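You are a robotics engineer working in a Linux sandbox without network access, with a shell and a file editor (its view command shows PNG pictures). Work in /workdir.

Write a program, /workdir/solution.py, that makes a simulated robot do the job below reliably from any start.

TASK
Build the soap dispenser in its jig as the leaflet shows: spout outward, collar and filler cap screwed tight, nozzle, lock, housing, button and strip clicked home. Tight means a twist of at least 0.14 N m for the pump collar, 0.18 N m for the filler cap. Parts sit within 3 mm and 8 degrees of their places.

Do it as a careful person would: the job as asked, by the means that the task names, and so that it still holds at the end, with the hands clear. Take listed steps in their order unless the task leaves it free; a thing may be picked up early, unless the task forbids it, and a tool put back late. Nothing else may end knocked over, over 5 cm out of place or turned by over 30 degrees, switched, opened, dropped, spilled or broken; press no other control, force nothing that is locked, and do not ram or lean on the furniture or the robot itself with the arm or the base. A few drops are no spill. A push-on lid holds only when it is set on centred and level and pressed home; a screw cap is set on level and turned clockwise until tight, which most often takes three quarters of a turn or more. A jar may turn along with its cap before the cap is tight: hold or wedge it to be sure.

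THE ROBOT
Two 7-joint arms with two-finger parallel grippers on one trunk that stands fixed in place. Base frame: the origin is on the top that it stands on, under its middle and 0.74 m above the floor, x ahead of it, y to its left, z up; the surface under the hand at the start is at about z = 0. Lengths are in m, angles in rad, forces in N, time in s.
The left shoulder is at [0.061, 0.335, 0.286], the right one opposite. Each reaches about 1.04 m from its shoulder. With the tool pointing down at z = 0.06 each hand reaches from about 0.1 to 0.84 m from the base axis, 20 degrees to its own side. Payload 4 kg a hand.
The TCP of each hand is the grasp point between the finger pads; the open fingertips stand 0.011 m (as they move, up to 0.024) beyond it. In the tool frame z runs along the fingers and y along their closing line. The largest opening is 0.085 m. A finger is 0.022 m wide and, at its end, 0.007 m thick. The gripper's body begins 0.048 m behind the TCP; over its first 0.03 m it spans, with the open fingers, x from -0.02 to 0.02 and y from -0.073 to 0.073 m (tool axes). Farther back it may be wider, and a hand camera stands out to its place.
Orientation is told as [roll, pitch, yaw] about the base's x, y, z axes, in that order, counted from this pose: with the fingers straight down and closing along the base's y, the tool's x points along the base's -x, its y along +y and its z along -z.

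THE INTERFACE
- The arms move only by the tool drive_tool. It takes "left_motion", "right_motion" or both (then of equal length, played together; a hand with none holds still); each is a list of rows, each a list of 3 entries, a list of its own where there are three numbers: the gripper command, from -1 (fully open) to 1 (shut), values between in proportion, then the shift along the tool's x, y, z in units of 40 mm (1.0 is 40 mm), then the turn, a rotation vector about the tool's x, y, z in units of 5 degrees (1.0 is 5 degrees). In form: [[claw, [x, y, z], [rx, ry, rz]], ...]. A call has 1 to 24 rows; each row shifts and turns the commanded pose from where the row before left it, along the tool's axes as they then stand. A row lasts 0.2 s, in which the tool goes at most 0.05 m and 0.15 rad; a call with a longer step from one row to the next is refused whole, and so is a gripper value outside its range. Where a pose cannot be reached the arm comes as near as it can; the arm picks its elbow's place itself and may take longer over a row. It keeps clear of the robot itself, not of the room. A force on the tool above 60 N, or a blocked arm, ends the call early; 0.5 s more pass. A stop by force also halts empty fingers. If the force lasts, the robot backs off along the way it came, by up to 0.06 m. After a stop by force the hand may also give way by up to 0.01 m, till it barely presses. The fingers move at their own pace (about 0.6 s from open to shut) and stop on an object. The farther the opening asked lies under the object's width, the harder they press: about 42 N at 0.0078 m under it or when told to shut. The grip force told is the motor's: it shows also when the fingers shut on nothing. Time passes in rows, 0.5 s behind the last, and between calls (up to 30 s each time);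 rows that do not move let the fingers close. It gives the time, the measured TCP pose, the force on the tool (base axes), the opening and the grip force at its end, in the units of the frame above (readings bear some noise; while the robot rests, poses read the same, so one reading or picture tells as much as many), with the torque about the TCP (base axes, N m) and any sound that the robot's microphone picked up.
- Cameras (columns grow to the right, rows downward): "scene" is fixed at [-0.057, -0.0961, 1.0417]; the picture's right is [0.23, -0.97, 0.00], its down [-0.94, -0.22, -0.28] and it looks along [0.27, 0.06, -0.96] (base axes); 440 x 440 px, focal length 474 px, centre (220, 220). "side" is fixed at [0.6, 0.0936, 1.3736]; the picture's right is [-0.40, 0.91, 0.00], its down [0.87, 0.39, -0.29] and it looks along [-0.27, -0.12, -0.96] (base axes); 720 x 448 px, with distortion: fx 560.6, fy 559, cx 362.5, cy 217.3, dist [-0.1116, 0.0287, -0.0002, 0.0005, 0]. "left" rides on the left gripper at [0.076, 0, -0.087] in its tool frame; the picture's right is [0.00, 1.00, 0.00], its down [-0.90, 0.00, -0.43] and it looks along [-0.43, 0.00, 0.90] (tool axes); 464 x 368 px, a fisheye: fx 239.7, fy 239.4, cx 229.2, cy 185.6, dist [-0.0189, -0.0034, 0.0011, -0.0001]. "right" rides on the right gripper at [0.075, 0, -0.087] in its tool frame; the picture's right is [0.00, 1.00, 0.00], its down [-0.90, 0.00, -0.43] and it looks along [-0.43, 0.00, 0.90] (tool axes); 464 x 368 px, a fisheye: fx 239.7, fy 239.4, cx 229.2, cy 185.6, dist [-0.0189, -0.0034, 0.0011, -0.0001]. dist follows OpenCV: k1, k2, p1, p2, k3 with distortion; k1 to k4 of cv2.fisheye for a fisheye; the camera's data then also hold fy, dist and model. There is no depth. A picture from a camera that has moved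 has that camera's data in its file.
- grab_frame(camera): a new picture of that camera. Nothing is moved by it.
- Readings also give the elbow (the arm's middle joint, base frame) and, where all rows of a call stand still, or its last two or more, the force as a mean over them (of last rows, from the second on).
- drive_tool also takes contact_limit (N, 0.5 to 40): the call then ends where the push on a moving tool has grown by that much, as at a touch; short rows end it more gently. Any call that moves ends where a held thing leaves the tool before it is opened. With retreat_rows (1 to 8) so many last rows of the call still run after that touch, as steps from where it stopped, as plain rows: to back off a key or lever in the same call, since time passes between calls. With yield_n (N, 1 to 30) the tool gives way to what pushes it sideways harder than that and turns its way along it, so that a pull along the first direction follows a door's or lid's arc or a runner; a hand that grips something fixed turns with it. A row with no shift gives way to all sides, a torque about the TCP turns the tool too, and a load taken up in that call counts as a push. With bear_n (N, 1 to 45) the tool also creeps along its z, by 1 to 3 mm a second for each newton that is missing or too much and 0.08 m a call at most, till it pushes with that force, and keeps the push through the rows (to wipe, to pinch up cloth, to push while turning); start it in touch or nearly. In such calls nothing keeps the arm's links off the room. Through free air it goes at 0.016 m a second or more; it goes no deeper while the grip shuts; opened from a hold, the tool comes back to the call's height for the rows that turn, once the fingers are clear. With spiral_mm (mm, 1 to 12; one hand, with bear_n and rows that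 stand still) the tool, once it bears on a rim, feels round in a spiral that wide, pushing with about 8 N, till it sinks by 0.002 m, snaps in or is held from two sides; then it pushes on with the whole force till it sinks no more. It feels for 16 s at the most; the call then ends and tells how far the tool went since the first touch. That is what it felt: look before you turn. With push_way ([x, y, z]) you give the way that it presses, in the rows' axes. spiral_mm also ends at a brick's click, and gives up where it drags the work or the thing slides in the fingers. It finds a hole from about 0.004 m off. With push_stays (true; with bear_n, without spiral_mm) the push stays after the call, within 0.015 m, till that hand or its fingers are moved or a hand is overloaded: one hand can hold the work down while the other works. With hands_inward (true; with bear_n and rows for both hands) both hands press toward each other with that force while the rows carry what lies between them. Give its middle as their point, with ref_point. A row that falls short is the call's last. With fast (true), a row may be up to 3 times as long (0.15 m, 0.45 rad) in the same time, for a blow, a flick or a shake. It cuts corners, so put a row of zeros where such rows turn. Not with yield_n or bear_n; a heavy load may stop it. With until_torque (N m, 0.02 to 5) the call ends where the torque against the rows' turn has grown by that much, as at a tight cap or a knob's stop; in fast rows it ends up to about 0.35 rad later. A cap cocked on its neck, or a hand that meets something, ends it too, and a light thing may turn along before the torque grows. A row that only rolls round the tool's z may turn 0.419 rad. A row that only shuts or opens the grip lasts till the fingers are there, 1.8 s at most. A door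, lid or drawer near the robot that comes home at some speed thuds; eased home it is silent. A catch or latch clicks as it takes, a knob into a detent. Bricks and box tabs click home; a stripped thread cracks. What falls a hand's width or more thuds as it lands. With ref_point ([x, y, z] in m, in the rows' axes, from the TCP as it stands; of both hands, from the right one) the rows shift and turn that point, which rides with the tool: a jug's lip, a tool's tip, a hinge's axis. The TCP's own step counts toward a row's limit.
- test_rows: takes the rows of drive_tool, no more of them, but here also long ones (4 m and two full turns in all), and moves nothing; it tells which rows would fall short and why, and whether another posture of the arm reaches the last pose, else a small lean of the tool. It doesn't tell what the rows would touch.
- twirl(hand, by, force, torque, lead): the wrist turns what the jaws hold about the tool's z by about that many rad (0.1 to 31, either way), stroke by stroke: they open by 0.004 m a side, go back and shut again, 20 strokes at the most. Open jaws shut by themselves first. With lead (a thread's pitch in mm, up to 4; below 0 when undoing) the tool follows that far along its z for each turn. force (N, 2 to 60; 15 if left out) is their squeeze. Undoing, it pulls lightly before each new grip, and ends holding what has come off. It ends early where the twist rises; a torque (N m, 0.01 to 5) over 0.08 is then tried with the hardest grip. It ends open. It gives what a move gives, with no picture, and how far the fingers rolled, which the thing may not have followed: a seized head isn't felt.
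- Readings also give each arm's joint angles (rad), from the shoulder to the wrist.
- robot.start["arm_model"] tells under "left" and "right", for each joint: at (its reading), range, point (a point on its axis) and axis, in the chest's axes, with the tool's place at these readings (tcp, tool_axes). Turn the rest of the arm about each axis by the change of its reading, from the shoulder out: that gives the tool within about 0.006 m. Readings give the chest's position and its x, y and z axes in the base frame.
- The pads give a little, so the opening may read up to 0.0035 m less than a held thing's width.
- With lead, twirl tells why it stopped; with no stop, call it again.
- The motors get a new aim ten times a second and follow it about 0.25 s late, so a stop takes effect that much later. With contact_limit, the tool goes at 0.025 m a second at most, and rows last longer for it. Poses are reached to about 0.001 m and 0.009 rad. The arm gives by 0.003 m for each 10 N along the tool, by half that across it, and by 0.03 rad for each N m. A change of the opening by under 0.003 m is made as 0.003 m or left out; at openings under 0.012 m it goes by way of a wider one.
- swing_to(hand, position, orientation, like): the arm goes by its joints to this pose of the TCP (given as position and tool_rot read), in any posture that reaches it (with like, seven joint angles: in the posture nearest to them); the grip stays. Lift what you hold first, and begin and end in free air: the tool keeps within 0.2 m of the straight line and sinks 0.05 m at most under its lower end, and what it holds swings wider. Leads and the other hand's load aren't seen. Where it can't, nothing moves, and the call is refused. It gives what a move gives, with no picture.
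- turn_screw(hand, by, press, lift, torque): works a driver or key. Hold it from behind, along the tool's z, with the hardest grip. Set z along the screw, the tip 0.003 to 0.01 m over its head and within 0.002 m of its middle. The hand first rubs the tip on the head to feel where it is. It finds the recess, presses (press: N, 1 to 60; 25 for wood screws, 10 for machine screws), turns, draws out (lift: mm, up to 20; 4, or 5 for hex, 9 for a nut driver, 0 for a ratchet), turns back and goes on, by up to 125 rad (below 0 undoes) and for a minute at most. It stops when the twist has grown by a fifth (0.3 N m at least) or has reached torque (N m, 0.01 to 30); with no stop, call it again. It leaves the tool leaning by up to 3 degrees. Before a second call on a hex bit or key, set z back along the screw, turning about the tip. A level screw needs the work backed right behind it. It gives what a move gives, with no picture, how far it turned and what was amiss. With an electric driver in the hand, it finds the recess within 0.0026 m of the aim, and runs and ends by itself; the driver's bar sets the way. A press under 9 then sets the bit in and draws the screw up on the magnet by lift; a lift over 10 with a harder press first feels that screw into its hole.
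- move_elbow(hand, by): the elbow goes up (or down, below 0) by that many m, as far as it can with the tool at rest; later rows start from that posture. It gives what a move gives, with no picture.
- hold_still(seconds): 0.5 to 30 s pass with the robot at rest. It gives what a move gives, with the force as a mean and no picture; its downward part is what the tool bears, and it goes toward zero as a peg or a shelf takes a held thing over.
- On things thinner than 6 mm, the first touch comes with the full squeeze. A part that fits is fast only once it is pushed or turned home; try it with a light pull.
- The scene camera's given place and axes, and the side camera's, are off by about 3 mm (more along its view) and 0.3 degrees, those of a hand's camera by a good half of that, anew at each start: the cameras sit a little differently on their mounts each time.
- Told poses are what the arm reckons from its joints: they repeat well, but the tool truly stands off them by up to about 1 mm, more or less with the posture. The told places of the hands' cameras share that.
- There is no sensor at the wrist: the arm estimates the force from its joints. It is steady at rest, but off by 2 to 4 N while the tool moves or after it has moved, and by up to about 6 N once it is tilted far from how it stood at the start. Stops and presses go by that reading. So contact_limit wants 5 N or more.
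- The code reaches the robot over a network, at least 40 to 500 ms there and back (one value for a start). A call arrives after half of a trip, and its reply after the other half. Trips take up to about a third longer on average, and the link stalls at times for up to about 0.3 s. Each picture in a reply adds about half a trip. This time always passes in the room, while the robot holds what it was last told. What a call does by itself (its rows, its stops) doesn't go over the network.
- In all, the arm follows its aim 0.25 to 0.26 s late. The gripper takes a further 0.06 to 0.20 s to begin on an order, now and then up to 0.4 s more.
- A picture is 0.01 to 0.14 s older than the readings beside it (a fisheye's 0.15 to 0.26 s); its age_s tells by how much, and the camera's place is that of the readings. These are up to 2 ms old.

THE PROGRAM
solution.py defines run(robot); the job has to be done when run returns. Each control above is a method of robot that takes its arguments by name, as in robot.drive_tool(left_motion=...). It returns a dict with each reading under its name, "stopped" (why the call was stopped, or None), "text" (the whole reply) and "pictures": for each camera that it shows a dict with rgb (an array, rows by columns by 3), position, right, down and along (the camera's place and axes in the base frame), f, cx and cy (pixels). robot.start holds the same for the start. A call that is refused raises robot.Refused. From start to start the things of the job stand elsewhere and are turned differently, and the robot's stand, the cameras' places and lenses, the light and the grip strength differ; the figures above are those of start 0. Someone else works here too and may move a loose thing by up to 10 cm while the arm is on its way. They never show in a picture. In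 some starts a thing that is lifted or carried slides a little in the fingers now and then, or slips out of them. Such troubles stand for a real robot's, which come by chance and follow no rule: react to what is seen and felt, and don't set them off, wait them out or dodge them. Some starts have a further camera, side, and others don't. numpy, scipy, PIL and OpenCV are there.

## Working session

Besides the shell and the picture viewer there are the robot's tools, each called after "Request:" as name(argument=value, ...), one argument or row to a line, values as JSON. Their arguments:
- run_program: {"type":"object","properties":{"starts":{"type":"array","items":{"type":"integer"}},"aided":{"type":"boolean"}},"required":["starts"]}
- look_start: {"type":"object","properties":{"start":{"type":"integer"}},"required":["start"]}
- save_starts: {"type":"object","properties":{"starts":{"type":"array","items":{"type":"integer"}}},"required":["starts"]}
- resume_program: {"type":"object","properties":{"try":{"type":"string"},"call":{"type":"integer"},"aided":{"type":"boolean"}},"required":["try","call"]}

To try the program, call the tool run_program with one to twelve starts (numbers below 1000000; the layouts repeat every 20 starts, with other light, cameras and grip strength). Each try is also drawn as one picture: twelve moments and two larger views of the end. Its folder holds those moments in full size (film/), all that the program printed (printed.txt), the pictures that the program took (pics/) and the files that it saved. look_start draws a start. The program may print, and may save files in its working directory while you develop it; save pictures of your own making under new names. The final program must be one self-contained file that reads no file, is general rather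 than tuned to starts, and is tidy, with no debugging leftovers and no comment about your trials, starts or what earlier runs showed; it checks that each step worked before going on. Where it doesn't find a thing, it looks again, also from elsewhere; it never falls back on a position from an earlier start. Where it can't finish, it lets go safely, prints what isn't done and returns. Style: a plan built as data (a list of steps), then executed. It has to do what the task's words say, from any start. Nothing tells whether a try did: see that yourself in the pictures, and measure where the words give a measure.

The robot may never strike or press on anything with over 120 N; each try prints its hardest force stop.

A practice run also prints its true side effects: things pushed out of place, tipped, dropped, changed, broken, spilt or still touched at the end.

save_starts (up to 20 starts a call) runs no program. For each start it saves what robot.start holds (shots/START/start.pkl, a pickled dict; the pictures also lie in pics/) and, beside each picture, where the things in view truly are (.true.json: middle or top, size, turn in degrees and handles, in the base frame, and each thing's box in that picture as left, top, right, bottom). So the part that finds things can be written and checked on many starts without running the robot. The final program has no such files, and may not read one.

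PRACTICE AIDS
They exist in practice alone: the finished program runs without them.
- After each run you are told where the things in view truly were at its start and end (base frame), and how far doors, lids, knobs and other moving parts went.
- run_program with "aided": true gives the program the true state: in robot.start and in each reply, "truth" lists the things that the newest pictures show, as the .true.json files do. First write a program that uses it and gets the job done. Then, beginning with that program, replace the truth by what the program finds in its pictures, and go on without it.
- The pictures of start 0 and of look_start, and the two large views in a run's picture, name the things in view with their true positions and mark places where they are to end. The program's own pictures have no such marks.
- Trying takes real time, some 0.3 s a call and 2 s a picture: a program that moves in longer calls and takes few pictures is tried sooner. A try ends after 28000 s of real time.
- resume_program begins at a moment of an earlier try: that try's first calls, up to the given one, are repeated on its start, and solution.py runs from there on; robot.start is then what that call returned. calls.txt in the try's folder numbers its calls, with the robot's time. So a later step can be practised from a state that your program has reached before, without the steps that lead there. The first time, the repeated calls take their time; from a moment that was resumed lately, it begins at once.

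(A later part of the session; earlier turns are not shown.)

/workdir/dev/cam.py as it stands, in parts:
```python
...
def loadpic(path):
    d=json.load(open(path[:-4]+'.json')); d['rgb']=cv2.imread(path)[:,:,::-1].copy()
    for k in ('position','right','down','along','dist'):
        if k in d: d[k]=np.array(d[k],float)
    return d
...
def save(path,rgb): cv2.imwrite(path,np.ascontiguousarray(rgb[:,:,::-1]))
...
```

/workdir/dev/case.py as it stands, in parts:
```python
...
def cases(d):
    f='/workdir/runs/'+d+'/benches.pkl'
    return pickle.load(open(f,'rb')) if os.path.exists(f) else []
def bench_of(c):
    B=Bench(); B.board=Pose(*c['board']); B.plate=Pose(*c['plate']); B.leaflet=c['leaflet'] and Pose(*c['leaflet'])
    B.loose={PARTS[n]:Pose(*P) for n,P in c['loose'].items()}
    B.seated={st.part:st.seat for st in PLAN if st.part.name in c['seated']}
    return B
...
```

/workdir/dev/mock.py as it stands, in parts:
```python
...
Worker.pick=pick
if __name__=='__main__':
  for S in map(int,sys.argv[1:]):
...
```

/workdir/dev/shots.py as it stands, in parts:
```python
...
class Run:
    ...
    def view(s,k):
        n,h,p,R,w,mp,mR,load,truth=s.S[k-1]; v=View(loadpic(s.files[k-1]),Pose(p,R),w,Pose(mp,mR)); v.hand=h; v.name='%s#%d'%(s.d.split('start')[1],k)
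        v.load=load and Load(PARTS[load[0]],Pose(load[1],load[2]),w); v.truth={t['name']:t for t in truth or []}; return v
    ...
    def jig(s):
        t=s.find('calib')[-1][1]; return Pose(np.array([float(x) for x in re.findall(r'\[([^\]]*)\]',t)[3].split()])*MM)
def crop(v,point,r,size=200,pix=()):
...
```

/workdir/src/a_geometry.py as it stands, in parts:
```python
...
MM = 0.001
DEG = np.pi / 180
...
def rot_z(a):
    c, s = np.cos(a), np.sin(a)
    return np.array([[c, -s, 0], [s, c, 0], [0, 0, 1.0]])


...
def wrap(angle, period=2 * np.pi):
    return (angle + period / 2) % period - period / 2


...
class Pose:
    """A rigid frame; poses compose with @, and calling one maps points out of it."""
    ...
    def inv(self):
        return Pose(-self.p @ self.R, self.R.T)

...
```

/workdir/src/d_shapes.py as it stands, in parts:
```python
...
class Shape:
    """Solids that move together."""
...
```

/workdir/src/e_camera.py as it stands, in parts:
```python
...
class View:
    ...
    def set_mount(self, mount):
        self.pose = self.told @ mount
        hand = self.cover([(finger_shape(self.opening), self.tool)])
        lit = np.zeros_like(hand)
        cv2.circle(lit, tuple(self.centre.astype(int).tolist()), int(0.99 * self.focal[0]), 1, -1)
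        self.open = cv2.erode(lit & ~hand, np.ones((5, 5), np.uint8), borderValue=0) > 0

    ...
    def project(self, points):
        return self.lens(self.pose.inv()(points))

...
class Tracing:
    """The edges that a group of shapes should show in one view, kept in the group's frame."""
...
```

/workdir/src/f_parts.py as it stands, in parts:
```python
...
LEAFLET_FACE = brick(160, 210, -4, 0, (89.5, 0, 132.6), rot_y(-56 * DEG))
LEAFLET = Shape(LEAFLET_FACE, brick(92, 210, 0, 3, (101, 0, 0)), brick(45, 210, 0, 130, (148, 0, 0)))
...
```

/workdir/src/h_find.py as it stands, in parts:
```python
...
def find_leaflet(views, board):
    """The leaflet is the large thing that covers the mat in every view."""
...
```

```bash
cd /workdir; export OMP_NUM_THREADS=1 OPENBLAS_NUM_THREADS=1; cat /tmp/v1.py; grep -E "INJECT|TROUBLE|examine|search|pick|inspect" runs/027_start128/log.txt | cut -c1-190 | sed -n 48,56p;  python3 - <<'E'
exec(open('/workdir/dev/case.py').read())
ims=[]
for d,k in (('027_start126',41),('027_start126',42),('027_start129',47),('027_start128',93),('027_start129',49),('027_start129',62)):
    r=Run(d); ims.append(loadpic(r.files[k-1])['rgb'])
from PIL import Image
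Image.fromarray(np.vstack([np.hstack(ims[:3]),np.hstack(ims[3:])])).save('/workdir/pics/t.png')
for d in ('027_start126','027_start128','027_start129'):
    c=cases(d)[-1]; B=bench_of(c); print(d,B.board.p,B.leaflet.p,B.leaflet.yaw/DEG)
E
```

```text
exec(open('/workdir/dev/case.py').read())
tiles=[]
for a in sys.argv[1:]:
    d,pic=a.split(':'); r=Run(d); c=next(c for c in cases(d) if c['pic']==int(pic)); B=bench_of(c); part=PARTS[c['part']]
    sp=spotters_of(r,c,B); P=locate(sp,B,part,c['place'])[0][1]; T=truth_of(sp,part.name); ce=np.array(T['centre']) if T else c['place']
    for s in sp[-3:]:
        v=s.view; rad=14+0.8*part.shape.size.max()/v.pixel_size(ce)
        tiles.append(crop(v,ce,rad,200)); tr=Tracing(v,P,[(part.shape,Pose())],B.fixtures()); tiles.append(crop(v,ce,rad,200,v.project(P(tr.points))))
show(tiles,6)
714/91/1445 search blue piston 1 missing ['blue piston']
728/94/1480 examine blue piston 3 [0.469 0.148 0.015] [1.3  0.77 0.68 0.44] ERR [ 0.4 -0.2 -0.1] tilt 99/99 yaw 0
743/97/1522 examine blue piston 3 [0.471 0.158 0.007] [1.25 0.77 0.69 0.43] ERR [ 0.5 -0.4 -0.1] tilt 99/99 yaw -0
743/97/1522 TROUBLE blue piston the fingers cannot get at it
749/98/1537 search blue piston 1 missing ['blue piston']
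763/101/1570 examine blue piston 3 [0.471 0.153 0.015] [1.27 0.8  0.68 0.43] ERR [ 0.5 -0.5 -0.1] tilt 99/99 yaw 0
778/104/1613 examine blue piston 3 [0.471 0.157 0.007] [1.26 0.79 0.67 0.38] ERR [ 0.6 -0.5 -0.1] tilt 99/99 yaw 0
778/104/1613 TROUBLE blue piston the fingers cannot get at it
784/105/1628 search blue piston 1 missing ['blue piston']
027_start126 [ 0.27 -0.02 -0.  ] [ 0.43 -0.06  0.01] 3.1403246050522307
027_start128 [ 0.32 -0.02  0.  ] [ 0.49  0.01 -0.  ] 0.4924737961982591
027_start129 [ 0.32  0.03 -0.  ] [ 0.48 -0.01  0.  ] -2.645148857183121
```

View /workdir/pics/t.png

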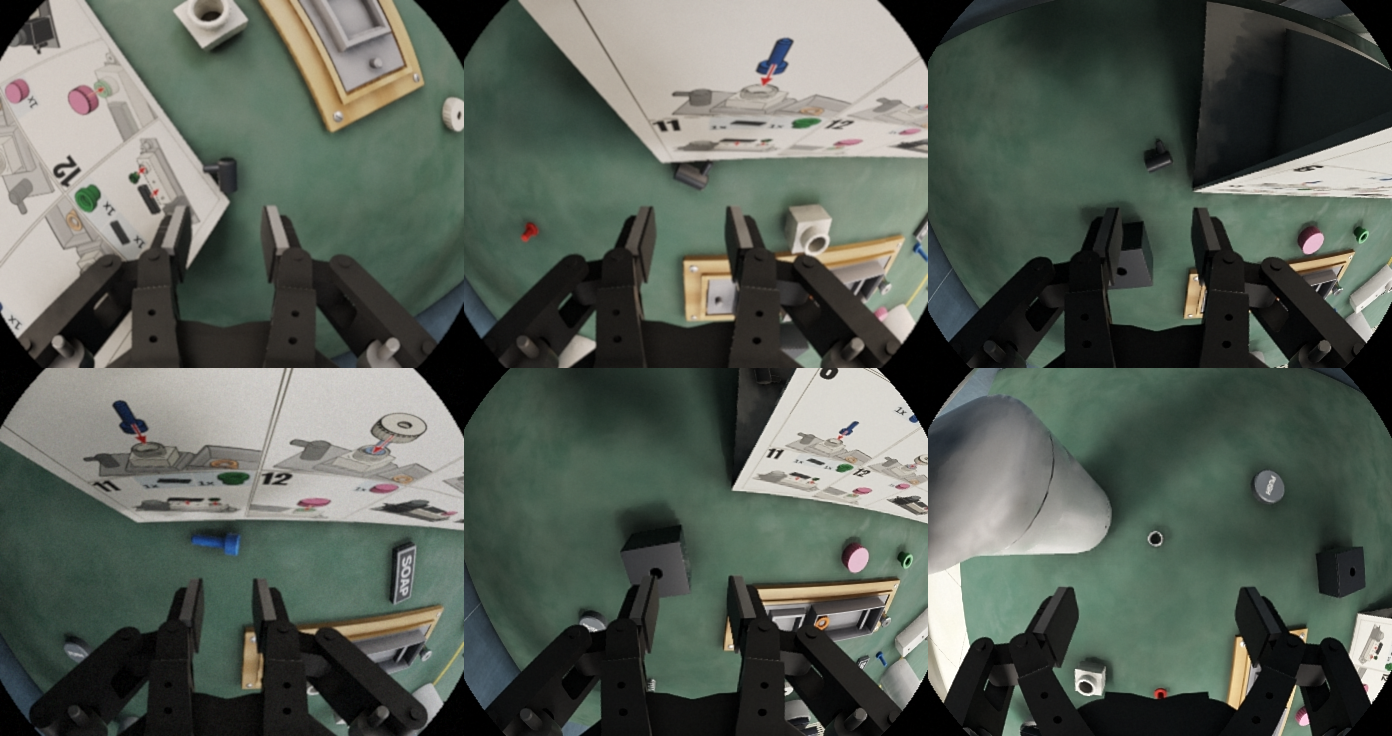

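```bash
cd /workdir; export OMP_NUM_THREADS=1 OPENBLAS_NUM_THREADS=1; sed -n 1,298p src/h_find.py
```

```text
# ---------------------------------------------------------------- finding the jig and the leaflet

CELL = 0.004
MAP = np.stack(np.meshgrid(np.arange(-0.1, 1.1, CELL), np.arange(-0.7, 0.8, CELL), [0.0]), -1)[:, :, 0]


def top_views(views, pictures, height):
    """The pictures laid on a level map; NaN where a camera does not see it."""
    pixels = [view.project(MAP + UP * height) for view in views]
    return np.array([np.where(view.lookup(view.open, at), view.lookup(picture, at), np.nan)
                     for view, picture, at in zip(views, pictures, pixels)], np.float32)


def best_match(chart, pattern, yaws):
    """The level pose at which a pattern, a function of x and y, agrees best with a map, and how well."""
    reach = 75
    cells = np.stack(np.meshgrid(*[np.arange(-reach, reach + 1) * CELL] * 2), -1)
    found = []
    for yaw in yaws:
        kernel = pattern(*np.moveaxis(cells @ rot_z(yaw)[:2, :2], -1, 0)).astype(np.float32)
        merit = cv2.filter2D(chart, -1, kernel / abs(kernel).sum(), borderType=cv2.BORDER_CONSTANT)
        found.append((merit.max(), Pose(MAP.reshape(-1, 3)[merit.argmax()], rot_z(yaw))))
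    return max(found, key=first)


def find_jig(views):
    """The jig's wooden rim shows where it is."""
    def rim(x, y):
        out = np.maximum(abs(x) - 0.056, abs(y) - 0.15)
        return np.select([out < -0.022, out < 0, out < 0.016], [-0.5, 1, -0.5], 0)

    wood = [(view.tone[..., 0] > 0.2) & (view.tone[..., 1] < -0.04) for view in views]
    layers = top_views(views, wood, 0.01)
    chart = np.nansum(2 * layers - 1, 0) / np.isfinite(layers).sum(0).clip(1)
    merit, pose = best_match(chart.astype(np.float32), rim, np.arange(-40, 41, 4) * DEG)
    if merit < 0.35:
        raise Trouble("the jig is not in sight")
    view = min(views, key=lambda v: length(v.pose.p - pose.p) - v.sees(pose(BOARD.points)).mean())
    return settle([view], pose, [(BOARD, Pose())], play(6, 6, yaw=3), play(3, 3, 1, yaw=3))[0]


def calibrate(views, board):
    """The camera's mount and the poses of board and plate, from views of the jig all round one wrist roll."""
    level = Pose(R=views[0].told.R.T @ views[0].tool.R)

    def remount(values):
        """A roll cannot tell a camera turned about the vertical from a turned jig, so that turn is left out."""
        return level @ Pose(values[:3], rot_about([*values[3:5], 0])) @ level.inv()

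    def shifted(pose, tilt, values):
        return pose.changed(np.r_[values[:2], 0, tilt, values[2]])

    seen = [settle([view], board, [(BOARD, Pose())], play(9, 9, 5), play(3, 3, 3, yaw=1))[0] for view in views]
    board = plate = Pose(np.mean([pose.p for pose in seen], 0) * [1, 1, 0], seen[0].R)
    mount = Pose(np.mean([(board.p - pose.p) @ view.told.R for pose, view in zip(seen, views)], 0))
    spreads = [0.003] * 3 + [0.005] * 2 + [0.003] * 2 + [0.003, 0.003, 0.01] * 2
    for _ in range(3):
        pairs = []
        for view in views:
            view.set_mount(mount)
            pairs += [(Tracing(view, board, [(BOARD, Pose())], [(PLATE, plate)]),
                       lambda v, eye=view.pose: (eye @ remount(v)).inv() @ shifted(board, v[5:7], v[7:10])),
                      (Tracing(view, plate, [(PLATE, Pose())], [(BOARD, board)]),
                       lambda v, eye=view.pose: (eye @ remount(v)).inv() @ shifted(plate, v[5:7], v[10:]))]
        fit = fit_edges(pairs, spreads, np.zeros(13), (3, 2, 1))
        mount = mount @ remount(fit.values)
        board, plate = shifted(board, (0, 0), fit.values[7:10]), shifted(plate, (0, 0), fit.values[10:])
    if fit.support < 0.3:
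        raise Trouble("the jig does not look as it should")
    log('calib', mount.p/MM, turn_vector(mount.R)*1000, 'sup', fit.support, 'tilt', fit.values[5:7]*1000, board.p/MM, (plate.p-board.p)/MM, board.yaw/DEG, plate.yaw/DEG)
    return mount, board, plate


def find_leaflet(views, board):
    """The leaflet is the large thing that covers the mat in every view."""
    def foot(x, y):
        out = np.maximum(-x, abs(y) - 0.21)
        return np.select([x > 0.12, out < -0.03, out < 0, out < 0.016], [0, 0.3, 1, -1], 0)

    layers = top_views(views, [view.marks for view in views], 0.0)
    chart = np.where(np.isfinite(layers).any(0), np.nan_to_num(layers, nan=1.0).min(0), 0)
    x, y, _ = np.moveaxis(board.inv()(MAP), -1, 0)
    chart[(x > 0.375) | (y < OWN_SIDE[0]) | (y > OWN_SIDE[1])] = 0
    merit, pose = best_match(chart.astype(np.float32), foot, np.arange(-45, 46, 3) * DEG)
    if merit < 0.4:
        return None
    front = [view for view in views if (pose @ LEAFLET_FACE.pose).inv()(view.pose.p)[2] > 0.05]
    return settle(front, pose, [(Shape(LEAFLET_FACE), Pose())], play(8, 12, yaw=2.3), play(10, 10, 2, yaw=3))[0]


# ---------------------------------------------------------------- telling the loose parts by outline and colour

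BORDER = 4
FLANGE_FLANKS = np.array(list(product([*range(-11, -5), *range(6, 12)], [0], range(27, 32)))) * MM
GONE, MATCH, LONE_MATCH = 0.24, 0.4, 0.55


def window(picture, corner, shape):
    """A patch of a picture, with zeros where it juts out."""
    shift = np.float32([[1, 0, -corner[0]], [0, 1, -corner[1]]])
    return cv2.warpAffine(picture, shift, tuple(shape[1::-1]), flags=cv2.INTER_NEAREST)


def colour_miss(part, tones):
    """How far the better half of some pixels lies from a part's colour."""
    hue = np.percentile(length(tones[:, :2] - part.tone[:2]), 40) / (0.07 + 0.3 * length(part.tone[:2]))
    return 0.1 * hue ** 2 + min(0.2, (0.15 if part.mirrors else 0.5) * (np.median(tones[:, 2]) - part.tone[2]) ** 2)


def colour_fits(part, tones):
    return np.percentile(length(tones[:, :2] - part.tone[:2]), 10) < 0.1 + 0.3 * length(part.tone[:2])


class Spotter:
    """Looks for parts in one view, in the pixels that nothing known accounts for.

    On the jig a part shows only against an earlier view from the same place.
    """

    def __init__(self, view, bench, before=None):
        self.view, self.bench = view, bench
        x, y, _ = np.moveaxis(bench.board.inv()(view.mat_points()), -1, 0)
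        red, blue = view.tone[..., 0], view.tone[..., 1]
        line = (y < OWN_SIDE[0] + 0.04) & (blue < -0.08) & (red > 0) & (red < -0.95 * blue)
        self.marks = view.marks * (view.open & (x < 0.375) & (y < OWN_SIDE[1]))
        self.strike(line.astype(np.uint8))
        fixed = self.strike(view.cover(bench.fixtures()))
        if before:
            self.marks[fixed] = (view.changes(before) * view.open)[fixed]

    def strike(self, mask):
        struck = cv2.dilate(mask, np.ones((3, 3), np.uint8)) > 0
        self.marks[struck & (self.marks > 0)] = 0
        return struck

    def strike_parts(self, placed):
        self.strike(self.view.cover([(part.shape, pose) for part, pose in placed]))

    def filling(self, part, pose):
        """The marked less the unmarked area within a part's outline."""
        mask, corner = self.view.patch(part.outline(pose), part.shape.breaks, pose, 0)
        return window(self.marks, corner, mask.shape)[mask > 0].sum() * self.view.pixel_size(pose.p) ** 2

    def match(self, part, pose, reach):
        """How well a part's outline fits within so many pixels of a pose, where, and how much of it is in sight."""
        view, middle = self.view, pose(part.shape.middle)
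        way = view.pose.p - middle
        if length(way[:2]) > 1.2 * way[2] or not view.sees(middle):
            return 0.0, pose, 0.0
        mask, corner = view.patch(part.outline(pose), part.shape.breaks, pose, BORDER)
        rim = cv2.dilate(mask, cv2.getStructuringElement(cv2.MORPH_ELLIPSE, (7, 7))) - mask
        kernel = np.float32(mask / mask.sum() - rim / rim.sum()) / 2
        field = window(self.marks, corner - reach, np.add(mask.shape, 2 * reach))
        _, merit, _, at = cv2.minMaxLoc(cv2.matchTemplate(field, kernel, cv2.TM_CCORR))
        shift = np.array(at) - reach
        marks = window(self.marks, corner + shift, mask.shape)
        shown = (mask > 0) & (marks > 0)
        if shown.any():
            merit -= colour_miss(part, window(view.tone, corner + shift, mask.shape)[shown])
        there = view.ground(view.project(middle) + shift, middle[2])
        return merit, pose.moved(there - middle), (marks[mask + rim > 0] != 0).mean()

    def patches(self, slant):
        """The marked patches on our side of the line, as middle pixel, extent in pixels, area and tones."""
        view = self.view
        solid = cv2.morphologyEx(np.uint8(self.marks > 0), cv2.MORPH_OPEN, np.ones((2, 2), np.uint8))
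        count, labels, stats, centres = cv2.connectedComponentsWithStats(solid)
        for k in range(1, count):
            spot = view.ground(centres[k], 0.012)
            area, way = stats[k, cv2.CC_STAT_AREA] * view.pixel_size(spot) ** 2, view.pose.p - spot
            if area > 7e-5 and length(way[:2]) < slant * way[2] and self.bench.owns(spot):
                yield centres[k], stats[k, 2:4].max(), area, view.tone[labels == k]

    def guesses(self, parts, slant):
        """For each patch, the best pose of each part that it could be."""
        for (pixel, extent, area, tones), part in product(self.patches(slant), parts):
            size = np.sort(part.shape.size)
            if area > 0.3 * size[0] * size[1] and colour_fits(part, tones):
                reach = 2 + int(max(0, extent - size[2] / self.view.pixel_size(self.view.ground(pixel, 0.012))) / 2)
                for rest in part.rests:
                    yield part, self.best_turn(part, rest, pixel, min(reach, 30))

    def best_turn(self, part, rest, pixel, reach):
        spot = self.view.ground(pixel, rest(part.shape.middle)[2]) * [1, 1, 0]

        def tried(yaw):
            return *self.match(part, Pose(spot, rot_z(yaw)) @ rest, reach), yaw

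        ways = part.ways if rest is part.rests[0] else 1
        if ways == 0:
            return tried(0.0)[1]
        best = max(map(tried, np.arange(0, 360 / ways, 15) * DEG), key=first)
        return max([best] + [tried(best[3] + turn * DEG) for turn in (-5, 5)], key=first)[1]


def verdict(spotters, part, pose):
    """How well the views that show the place bear out a part there; NaN if none shows it."""
    merits, _, shares = zip(*[spotter.match(part, pose, 2) for spotter in spotters])
    weights = [(share > 0.6) * share ** 4 / s.view.pixel_size(pose.p) ** 2 for share, s in zip(shares, spotters)]
    return np.average(merits / np.maximum(shares, 0.6), weights=weights) if any(weights) else np.nan


def share_out(guesses):
    """At most one place for each part and one part for each place, with the highest merit in all."""
    places, best = [], {}
    for merit, part, pose in sorted(guesses, key=lambda guess: -guess[0]):
        middle = pose(part.shape.middle) * [1, 1, 0]
        near = [k for k, (spot, radius) in enumerate(places) if length(spot - middle) < radius]
        if not near:
            places.append((middle, 0.006 + np.median(part.shape.size) / 2))
        best.setdefault((KIT.index(part), near[0] if near else len(places) - 1), (merit, pose))
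    merits = np.zeros((len(KIT), len(places)))
    for pair, (merit, _) in best.items():
        merits[pair] = merit
    return [(KIT[pair[0]], best[pair][1]) for pair in zip(*linear_sum_assignment(-merits)) if pair in best]


def take_stock(bench, spotters):
    """Forgets the parts that the views show to be gone, and looks for those whose places are not known."""
    for part, pose in list(bench.loose.items()):
        if verdict(spotters, part, pose) < GONE:
            bench.lose(part)
    known, least = list(bench.loose.items()), MATCH if len(spotters) > 2 else LONE_MATCH
    for slant in (0.6, 1.2):
        for spotter in spotters:
            spotter.strike_parts(known)
        guesses = [(verdict(spotters, part, pose) * 0.6 ** bench.doubts(part, pose(part.shape.middle)), part, pose)
                   for spotter in spotters for part, pose in spotter.guesses(bench.missing(), slant)
                   if bench.owns(pose.p)]
        known = share_out([guess for guess in guesses if guess[0] > least])
        bench.loose.update(known)
    for spotter in spotters:
        spotter.strike_parts(known)


def leftovers(bench, spotters, part):
    """The places of patches that nothing accounts for and that could be a part, the likeliest first."""
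    size, found, places = np.sort(part.shape.size), [], []
    for spotter in spotters:
        for pixel, _, area, tones in spotter.patches(1.0):
            place = spotter.view.ground(pixel, 0.015)
            if area > 0.2 * size[0] * size[1] and colour_fits(part, tones):
                miss = colour_miss(part, tones) + 0.1 * abs(np.log(area / size[1] / size[2]))
                found.append((miss + 0.3 * bench.doubts(part, place), place))
    for _, place in sorted(found, key=first):
        if all(length(place - other) > 0.04 for other in places):
            places.append(place)
    return places


def close_fits(view, bench, part):
    """A loose part's exact pose from a close view, for each of its rests and ends, with the merits, best first."""
    others, spotter = bench.things(but=part), Spotter(view, bench)
    pixel = view.project(bench.loose[part](part.shape.middle))
    found = []
    for rest in part.rests:
        lying = rest is not part.rests[0]
        rough = spotter.best_turn(part, rest, pixel, 9)
        swing = (lying or part.ways > 0) * min(20, 0.006 / length(part.shape.size[:2]) / DEG)
        for turn in (0.0, np.pi) if lying or part.ways == 1 else (0.0,):
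            middle = Pose(rough(part.shape.middle))
            shown = Pose(R=rot_z(turn)) @ middle.inv() @ rough
            there, fit = settle([view], middle, [(part.shape, shown)], play(3, 3, yaw=swing), play(3, 3, yaw=swing), others)
            merit, pose, share = spotter.match(part, there @ shown, 1)
            if part.mirrors and lying:
                merit, pose, share = max((spotter.match(part, there.changed(play(yaw=nudge)) @ shown, 4)
                                          for nudge in range(-12, 13, 2)), key=first)
                flanks = view.lookup(spotter.marks, view.project(pose(FLANGE_FLANKS))).mean()
                found.append((1.6 * merit / max(share, 0.6) + 0.3 * flanks, pose))
            else:
                found.append((fit.support + merit / max(share, 0.6), there @ shown))
    return sorted(found, key=lambda trial: -trial[0])


# ---------------------------------------------------------------- a part that may lie any way up

def headings(part, level):
    """The yaws at which a part looks different, when its axis is upright or is not."""
    return np.arange(0, 360 / (part.ways or 360) if level else 360, 20) * DEG


def climb(merit, middle, moves):
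    """The best pose that steps of these sizes, and then smaller ones, lead to."""
    best = merit(middle)
    for scale in (1, 0.5, 0.25):
        for _ in range(4):
            last = middle
            for move in np.diag(moves * scale)[moves > 0]:
                for trial in (middle.changed(move), middle.changed(-move)):
                    if (value := merit(trial)) > best:
                        best, middle = value, trial
                        break
            if middle is last:
                break
    return best, middle
```

```bash
cd /workdir; export OMP_NUM_THREADS=1 OPENBLAS_NUM_THREADS=1; python3 - <<'E'
exec(open('/workdir/dev/case.py').read())
ims=[]
for d,k in (('027_start122',24),('027_start122',25),('027_start122',28)):
    r=Run(d); ims.append(loadpic(r.files[k-1])['rgb'])
from PIL import Image
Image.fromarray(np.hstack(ims)).save('/workdir/pics/t.png')
c=cases('027_start122')[0]; B=bench_of(c); print(B.board.p,B.leaflet.p,B.leaflet.yaw/DEG, {p.name:P.p for p,P in B.loose.items()})
E
sed -n 1,200p runs/027_start122/log.txt | grep -v travel | sed -n 1,22p | cut -c1-200
```

```text
[ 0.37 -0.02  0.  ] [ 0.54 -0.01  0.  ] 0.014515549961409515 {'soap nozzle': array([0.2 , 0.19, 0.01]), 'pump body': array([ 0.09,  0.03, -0.  ]), 'check valve': array([ 0.17,  0.16, -0.  ]), 'pump spring': array([0.37, 0.21, 0.  ]), 'blue piston': array([ 0.24, -0.17,  0.  ]), 'pump collar': array([0.19, 0.27, 0.  ]), 'pump housing': array([0.55, 0.26, 0.  ]), 'push button': array([0.41, 0.34, 0.  ]), 'soap tank': array([ 0.21,  0.02, -0.  ]), 'front strip': array([ 0.4 , -0.29, -0.  ]), 'filler sieve': array([ 0.18, -0.21,  0.  ]), 'filler cap': array([ 0.47, -0.1 ,  0.  ])}
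48/12/94 calib [-0.44  2.17  0.47] [-0.74  2.98  1.42] sup 0.6601 tilt [-2.25 -2.09] [366.85 -21.41  -0.  ] [-0.022 -0.231  0.   ] 0.0423 0.0327
64/16/132 calib [ 0.09 -0.21  2.63] [ 0.828 -0.35  -0.167] sup 0.702 tilt [ 0.78 -1.54] [366.15 -19.25   0.  ] [-0.005 -0.176  0.   ] 0.0469 0.0328
78/19/182 inspect tank seal [1.34] ERR [ 0.2 -1.1  0. ] tilt 0/0 yaw 0
78/19/182 pick tank seal right  [ 0.437 -0.211  0.03 ] -90.0 0.0 0.0389 0.0229
83/19/190    width 0.0212 0.0229 3.2 [-0.103 -0.031  0.655]
85/20/191    held [-1.11  0.5   0.56] sup 0.4378 ERR [-0.5 -1.1  0.1] tilt 1/0 yaw -0
92/21/197    beside 0.5287 [-0.612  0.926  0.113] ERR [ 0.  -1.9 -0.3] tilt 1/0 yaw -0
92/21/197    plate [-0.13 -2.16 -0.5 ] -0.0062 sup 0.6157 986
98/22/202    plate [ 0.637 -0.07   0.641] 0.023 sup 0.6237 1027
98/22/202    again [ 0.632 -0.07   0.   ] pose [-0.155 -0.185  0.525] ERR [ 0.8 -2.1 -0.5] tilt 1/0 yaw -0
103/22/208       11:11.7[0.2,-0.0](0,-0,0) 8:8.2[0.4,0.1](0,-2,1) 5:4.9[0.4,-0.3](0,-1,1) 4:3.8[0.3,-0.1](0,-0,1) 
115/24/226    in place tank seal 1.0 227 ERR [ 0.6 -2.1 -0. ] tilt 0/0 yaw 0
119/25/232 inspect lock barrel [0.984 0.937 0.763] ERR [  84.  -236.9    0.1] tilt 86/86 yaw -0
119/25/232 TROUBLE lock barrel the fingers cannot get at it
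126/26/245 search lock barrel 1 missing []
126/26/245 TROUBLE lock barrel the fingers cannot get at it
132/27/251 search lock barrel 1 missing []
136/28/265 inspect lock barrel [1.28 1.06 0.85] ERR [ 1.4 -1.5  0.1] tilt 86/86 yaw 0
136/28/265 pick lock barrel right moving [0.467 0.025 0.028] -54.6921 20.0 0.0357 0.0197
142/28/296    width 0.0196 0.0197 17.7 [ 0.172 -0.473 -0.123]
145/28/301    > swing_to stopped (right hand): the held thing left the tool; the commanded pose is now the measured one
145/28/301 TROUBLE lock barrel it slipped in the fingers
```

View /workdir/pics/t.png

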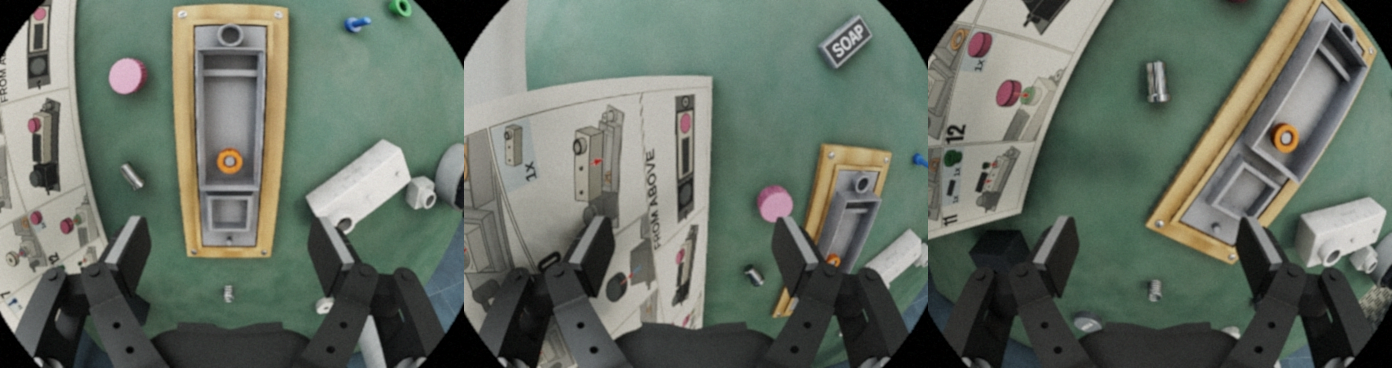

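```bash
cd /workdir; export OMP_NUM_THREADS=1 OPENBLAS_NUM_THREADS=1; sed -n '/^class Tracing/,$p' src/e_camera.py; cat > /tmp/l1.py <<'E'
exec(open('/workdir/dev/case.py').read())
def setup(d):
    r=Run(d); V=[r.view(k) for k in range(1,9)]
    M={}
    for k in range(17,len(r.S)+1):
        s=r.S[k-1]; M.setdefault(s[1],Pose(s[5],s[6]))
    for v in V: v.set_mount(M[v.hand])
    T=next(t for s in r.S for t in s[8] or [] if t['name']=='leaflet')
    l=[x for _,x in r.lines if x.startswith('calib')][-1]; m=re.findall(r'\[([^\]]*)\]',l); board=Pose(np.array(m[3].split(),float)*MM)
    R=rot_z((T['yaw']+90)*DEG); true=Pose(np.r_[(np.array(T['centre'])-R@[0.0895,0,0])[:2],0],R)
    return V,board,true
def one(d):
    try: V,board,true=setup(d)
    except Exception as e: return d,repr(e)
    t0=time.time(); P=find_leaflet(V,board)
    return d,np.round(true.inv()(P.p)/MM,1),round(wrap(P.yaw-true.yaw)/DEG,1),round(time.time()-t0,1)
if __name__=='__main__':
    from multiprocessing import Pool
    with Pool(2) as p:
        for s in p.imap(one,[os.path.basename(d) for d in sorted(glob.glob('/workdir/runs/'+sys.argv[1]))]): print(*s,flush=True)
E
python3 /tmp/l1.py '02[67]*'
```

```text
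class Tracing:
    """The edges that a group of shapes should show in one view, kept in the group's frame."""

    def __init__(self, view, frame, members, others=(), spacing=3.0):
        self.view = view
        eye, found = view.pose.p, []
        placed = [(shape, frame @ pose) for shape, pose in members]
        for shape, pose in placed:
            points, ways = shape.edges(pose.inv()(eye), spacing * view.pixel_size(pose(shape.middle)))
            found.append((pose(points), ways @ pose.R.T))
        points, ways = np.vstack([f[0] for f in found]), np.vstack([f[1] for f in found])
        shown = view.sees(points)
        for shape, pose in placed + list(others):
            shown[shown] = ~shape.hides(pose.inv()(points[shown]), pose.inv()(eye))
        self.points, self.ways = frame.inv()(points[shown]), ways[shown] @ frame.R

    def contrast(self, seen_as, reach):
        """Each point's pixel, the edge's normal, and the contrast along it in steps of half a pixel."""
        pixels = self.view.lens(seen_as(self.points))
        along = unit(self.view.lens(seen_as(self.points + 1e-4 * self.ways)) - pixels)
        normal = along[:, ::-1] * [-1, 1]
        steps = np.arange(-2 * reach - 1, 2 * reach + 2)[None, :, None] / 2
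        colours = sum(cv2.remap(self.view.image, (pixels[:, None] + steps * normal[:, None] + k * along[:, None])
                                .astype(np.float32), None, cv2.INTER_CUBIC) for k in (-1, 0, 1)) / 3
        return pixels, normal, length(colours[:, 2:] - colours[:, :-2])

    def match(self, seen_as, reach):
        """The nearest clear edge for each point: its pixel, the normal, and a weight."""
        pixels, normal, contrast = self.contrast(seen_as, reach + 1)
        inner = contrast[:, 1:-1]
        offsets = np.arange(-2 * reach - 1, 2 * reach + 2) / 2
        merit = (inner >= contrast[:, 2:]) * (inner > contrast[:, :-2]) * inner / (1 + (1.5 * offsets / reach) ** 2)
        rows, best = np.arange(len(pixels)), merit.argmax(1)
        before, peak, after = (contrast[rows, best + k] for k in range(3))
        offset = offsets[best] + 0.5 * np.clip(0.5 * (before - after) / (before - 2 * peak + after - 1e-9), -1, 1)
        weight = (merit.max(1) > 0) * peak ** 2 / (peak ** 2 + EDGE_CONTRAST ** 2)
        return pixels + offset[:, None] * normal, normal, weight


@dataclass
class Fit:
    """The values found, the share of the expected edge points that the pictures bear out, and their number."""
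    values: np.ndarray
    support: float
    count: int


def edge_slopes(tracing, seen_as, values, normal):
    """The pixels at these values, and how far each value moves them along the normals."""
    def pixels(v):
        return tracing.view.lens(seen_as(v)(tracing.points))

    here = pixels(values)
    return here, np.stack([((pixels(values + step) - here) * normal).sum(1) * 1e5
                           for step in np.eye(len(values)) * 1e-5], 1)


def search_edges(tracing, seen_as, spans):
    """The values, within their spans round zero, at which the most edges meet contrast."""
    zero = np.zeros(len(spans))
    _, slopes = edge_slopes(tracing, seen_as, zero, tracing.contrast(seen_as(zero), 0)[1])
    travel = np.percentile(abs(slopes), 90, axis=0) * spans
    reach = int(min(40, travel.sum() + 2))
    contrast = tracing.contrast(seen_as(zero), reach)[2]
    crest = np.maximum(contrast - 0.7 * cv2.blur(contrast, (11, 1)), 0)
    merit = crest / (crest + 0.6 * EDGE_CONTRAST)
    axes = [np.linspace(-span, span, 2 * int(min(pixels, 14)) + 1) if pixels >= 1 else [0.0]
            for span, pixels in zip(spans, travel)]
    trials = np.array(list(product(*axes)))
    some = np.arange(0, len(merit), 1 + len(merit) // 300)
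    columns = np.clip(np.round(2 * (reach + trials @ slopes[some].T)), 0, 4 * reach).astype(int)
    return trials[merit[some, columns].sum(1).argmax()]


def fit_edges(tracings, spreads, values, reaches=(2, 2, 1)):
    """Least squares for values that place each tracing in its camera's frame; they are expected near zero."""
    stiffness = np.diag((0.6 / (np.array(spreads) + 1e-6)) ** 2)
    for reach in reaches:
        matches = [tracing.match(seen_as(values), reach) for tracing, seen_as in tracings]
        misses, slopes = [], []
        for (tracing, seen_as), (target, normal, _) in zip(tracings, matches):
            pixels, slope = edge_slopes(tracing, seen_as, values, normal)
            misses.append(((target - pixels) * normal).sum(1))
            slopes.append(slope)
        miss, slope = np.concatenate(misses), np.vstack(slopes)
        strength, change = np.concatenate([m[2] for m in matches]), np.zeros(len(values))
        for width in (1.0, 0.7, 0.5, 0.5):
            weight = strength / (1 + ((miss - slope @ change) / (width * reach ** 0.5)) ** 2)
            firmness = slope.T @ (slope * weight[:, None]) + stiffness
            change = np.linalg.solve(firmness, slope.T @ (weight * miss) - stiffness @ values)
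        values = values + change
    met = strength * np.exp(-((miss - slope @ change) / 0.9) ** 2)
    return Fit(values, met.mean(), len(met))


def settle(views, pose, members, spans, spreads, others=()):
    """Shapes that move together, moved from pose till their edges meet those in the views.

    The best match is sought within the spans; from there the pose gives way by about the spreads.
    """
    for search in (True, False) if spans.any() else (False,):
        tracings = [Tracing(view, pose, members, others) for view in views]
        pairs = [(t, lambda v, t=t, at=pose: t.view.pose.inv() @ at.changed(v)) for t in tracings if len(t.points) > 12]
        if not pairs:
            return pose, Fit(play(), 0.0, 0)
        if search:
            pose = pose.changed(search_edges(*max(pairs, key=lambda pair: len(pair[0].points)), spans))
    fit = fit_edges(pairs, spreads, play())
    return pose.changed(fit.values), fit
026_start1 [-6.8 -5.   0.3] -0.3 0.4
026_start10 [-5.2 -4.1 -1.3] 0.0 0.4
026_start11 [-4.5 -4.4 -1.3] 0.2 0.4
026_start12 [-7.1  6.9 -0.9] -0.3 0.4
026_start13 [-5.6  4.7 -1.4] -0.0 0.5
026_start15 [-5.8  5.8  0.8] -0.4 0.4
026_start17 [-7.3  4.9 -0.1] 0.1 0.4
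026_start18 [-5.7  4.7  1.8] 0.4 0.4
026_start2 [-7.7 10.9  0.4] -0.2 0.4
026_start3 [-5.3  8.  -0.6] 0.5 0.4
026_start4 [-5.8  5.8 -1.1] -0.1 0.4
026_start7 [-6.4 10.9 -2.5] 0.4 0.4
027_start120 [-7.   4.9  1.9] -0.3 0.4
027_start122 [-6.6  9.5  0. ] 0.0 0.4
027_start123 [-6.   9.1  0.9] 0.3 0.5
027_start124 [-7.3  0.3  8.1] -0.8 0.4
027_start125 [-6.8  7.3  6.9] 0.4 0.4
027_start126 [-6.9  3.1  5.6] 0.1 0.4
027_start127 [-4.9 -6.2  1.8] 0.5 0.4
027_start128 [-6.5 -5.4 -0.9] 0.5 0.4
027_start129 [-8.2  8.6  2.6] 0.4 0.4
027_start134 [-6.1  6.9 -1.8] 0.2 0.4
027_start136 [-6.6 -5.4 -0.8] 0.2 0.4
027_start139 [-3.9  8.2 -2.1] -0.3 0.4
```

```bash
cd /workdir; export OMP_NUM_THREADS=1 OPENBLAS_NUM_THREADS=1; cat > /tmp/l2.py <<'E'
exec(open('/tmp/l1.py').read().split("if __name__")[0])
from PIL import Image
tiles=[]
for d,ks in (('027_start122',(1,4,8)),('027_start126',(1,3,7))):
    V,board,true=setup(d); r=Run(d)
    print(next(t for s in r.S for t in s[8] or [] if t['name']=='leaflet'))
    for k in ks:
        v=V[k-1]; im=cv2.resize(loadpic(r.files[k-1])['rgb'],None,fx=2,fy=2,interpolation=cv2.INTER_CUBIC)
        tr=Tracing(v,true,[(LEAFLET,Pose())],spacing=5)
        for p in v.project(true(tr.points)): cv2.circle(im,(int(2*p[0]+1),int(2*p[1]+1)),1,(255,0,0),-1)
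        tiles.append(im[:600,130:830])
Image.fromarray(np.vstack([np.hstack(tiles[:2]),np.hstack([tiles[2],tiles[4]])])).save('/workdir/pics/t.png')
E
python3 /tmp/l2.py; sed -n '/^def brick/,/^$/p' src/d_shapes.py
```

```text
{'name': 'leaflet', 'centre': [0.64, -0.02, 0.133], 'size': [0.42, 0.193, 0.265], 'yaw': -90.0, 'tilt': 0, 'foot_top_z': [0.0, 0.265]}
{'name': 'leaflet', 'centre': [0.529, -0.06, 0.133], 'size': [0.42, 0.193, 0.265], 'yaw': -87.0, 'tilt': 0, 'foot_top_z': [0.0, 0.265]}
def brick(half_x, half_y, low, high, at=(0, 0, 0), turn=None):
    least = min(half_x, half_y)
    return post(least, low, high, at=at, box=(half_x - least, half_y - least), turn=turn)
```

View /workdir/pics/t.png

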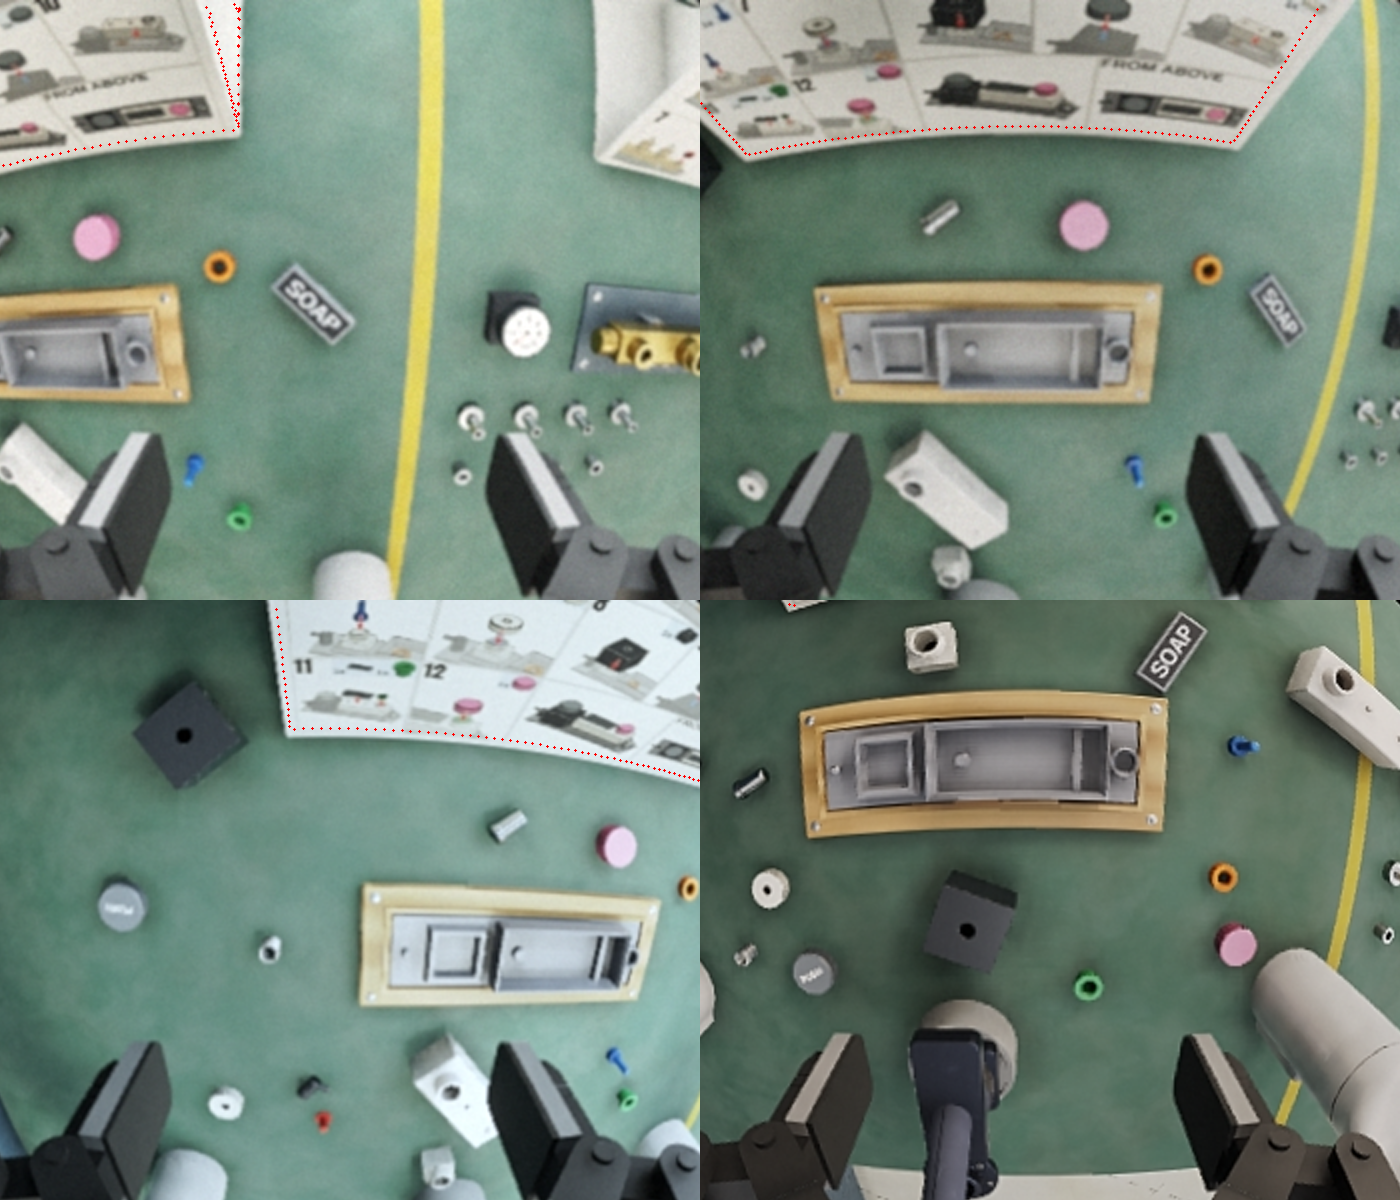

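```bash
cd /workdir; export OMP_NUM_THREADS=1 OPENBLAS_NUM_THREADS=1; sed -i 's/\[0.0895,0,0\]/[0.0965,0,0]/' /tmp/l1.py; cat > /tmp/l2.py <<'E'
exec(open('/tmp/l1.py').read().split("if __name__")[0])
from PIL import Image
tiles=[]
for d,ks in (('027_start122',(1,4,5,8)),):
    V,board,true=setup(d); r=Run(d); P=find_leaflet(V,board)
    for k in ks:
        v=V[k-1]; im=cv2.resize(loadpic(r.files[k-1])['rgb'],None,fx=3,fy=3,interpolation=cv2.INTER_CUBIC)
        for Q,col in ((true,(255,0,0)),(P,(0,0,255))):
          tr=Tracing(v,Q,[(Shape(LEAFLET_FACE),Pose())],spacing=5)
          for p in v.project(Q(tr.points)): cv2.circle(im,(int(3*p[0]+1.5),int(3*p[1]+1.5)),1,col,-1)
        tiles.append(im[:290])
Image.fromarray(np.vstack(tiles)).save('/workdir/pics/t.png')
E
python3 /tmp/l2.py
```

```text
(no output)
```

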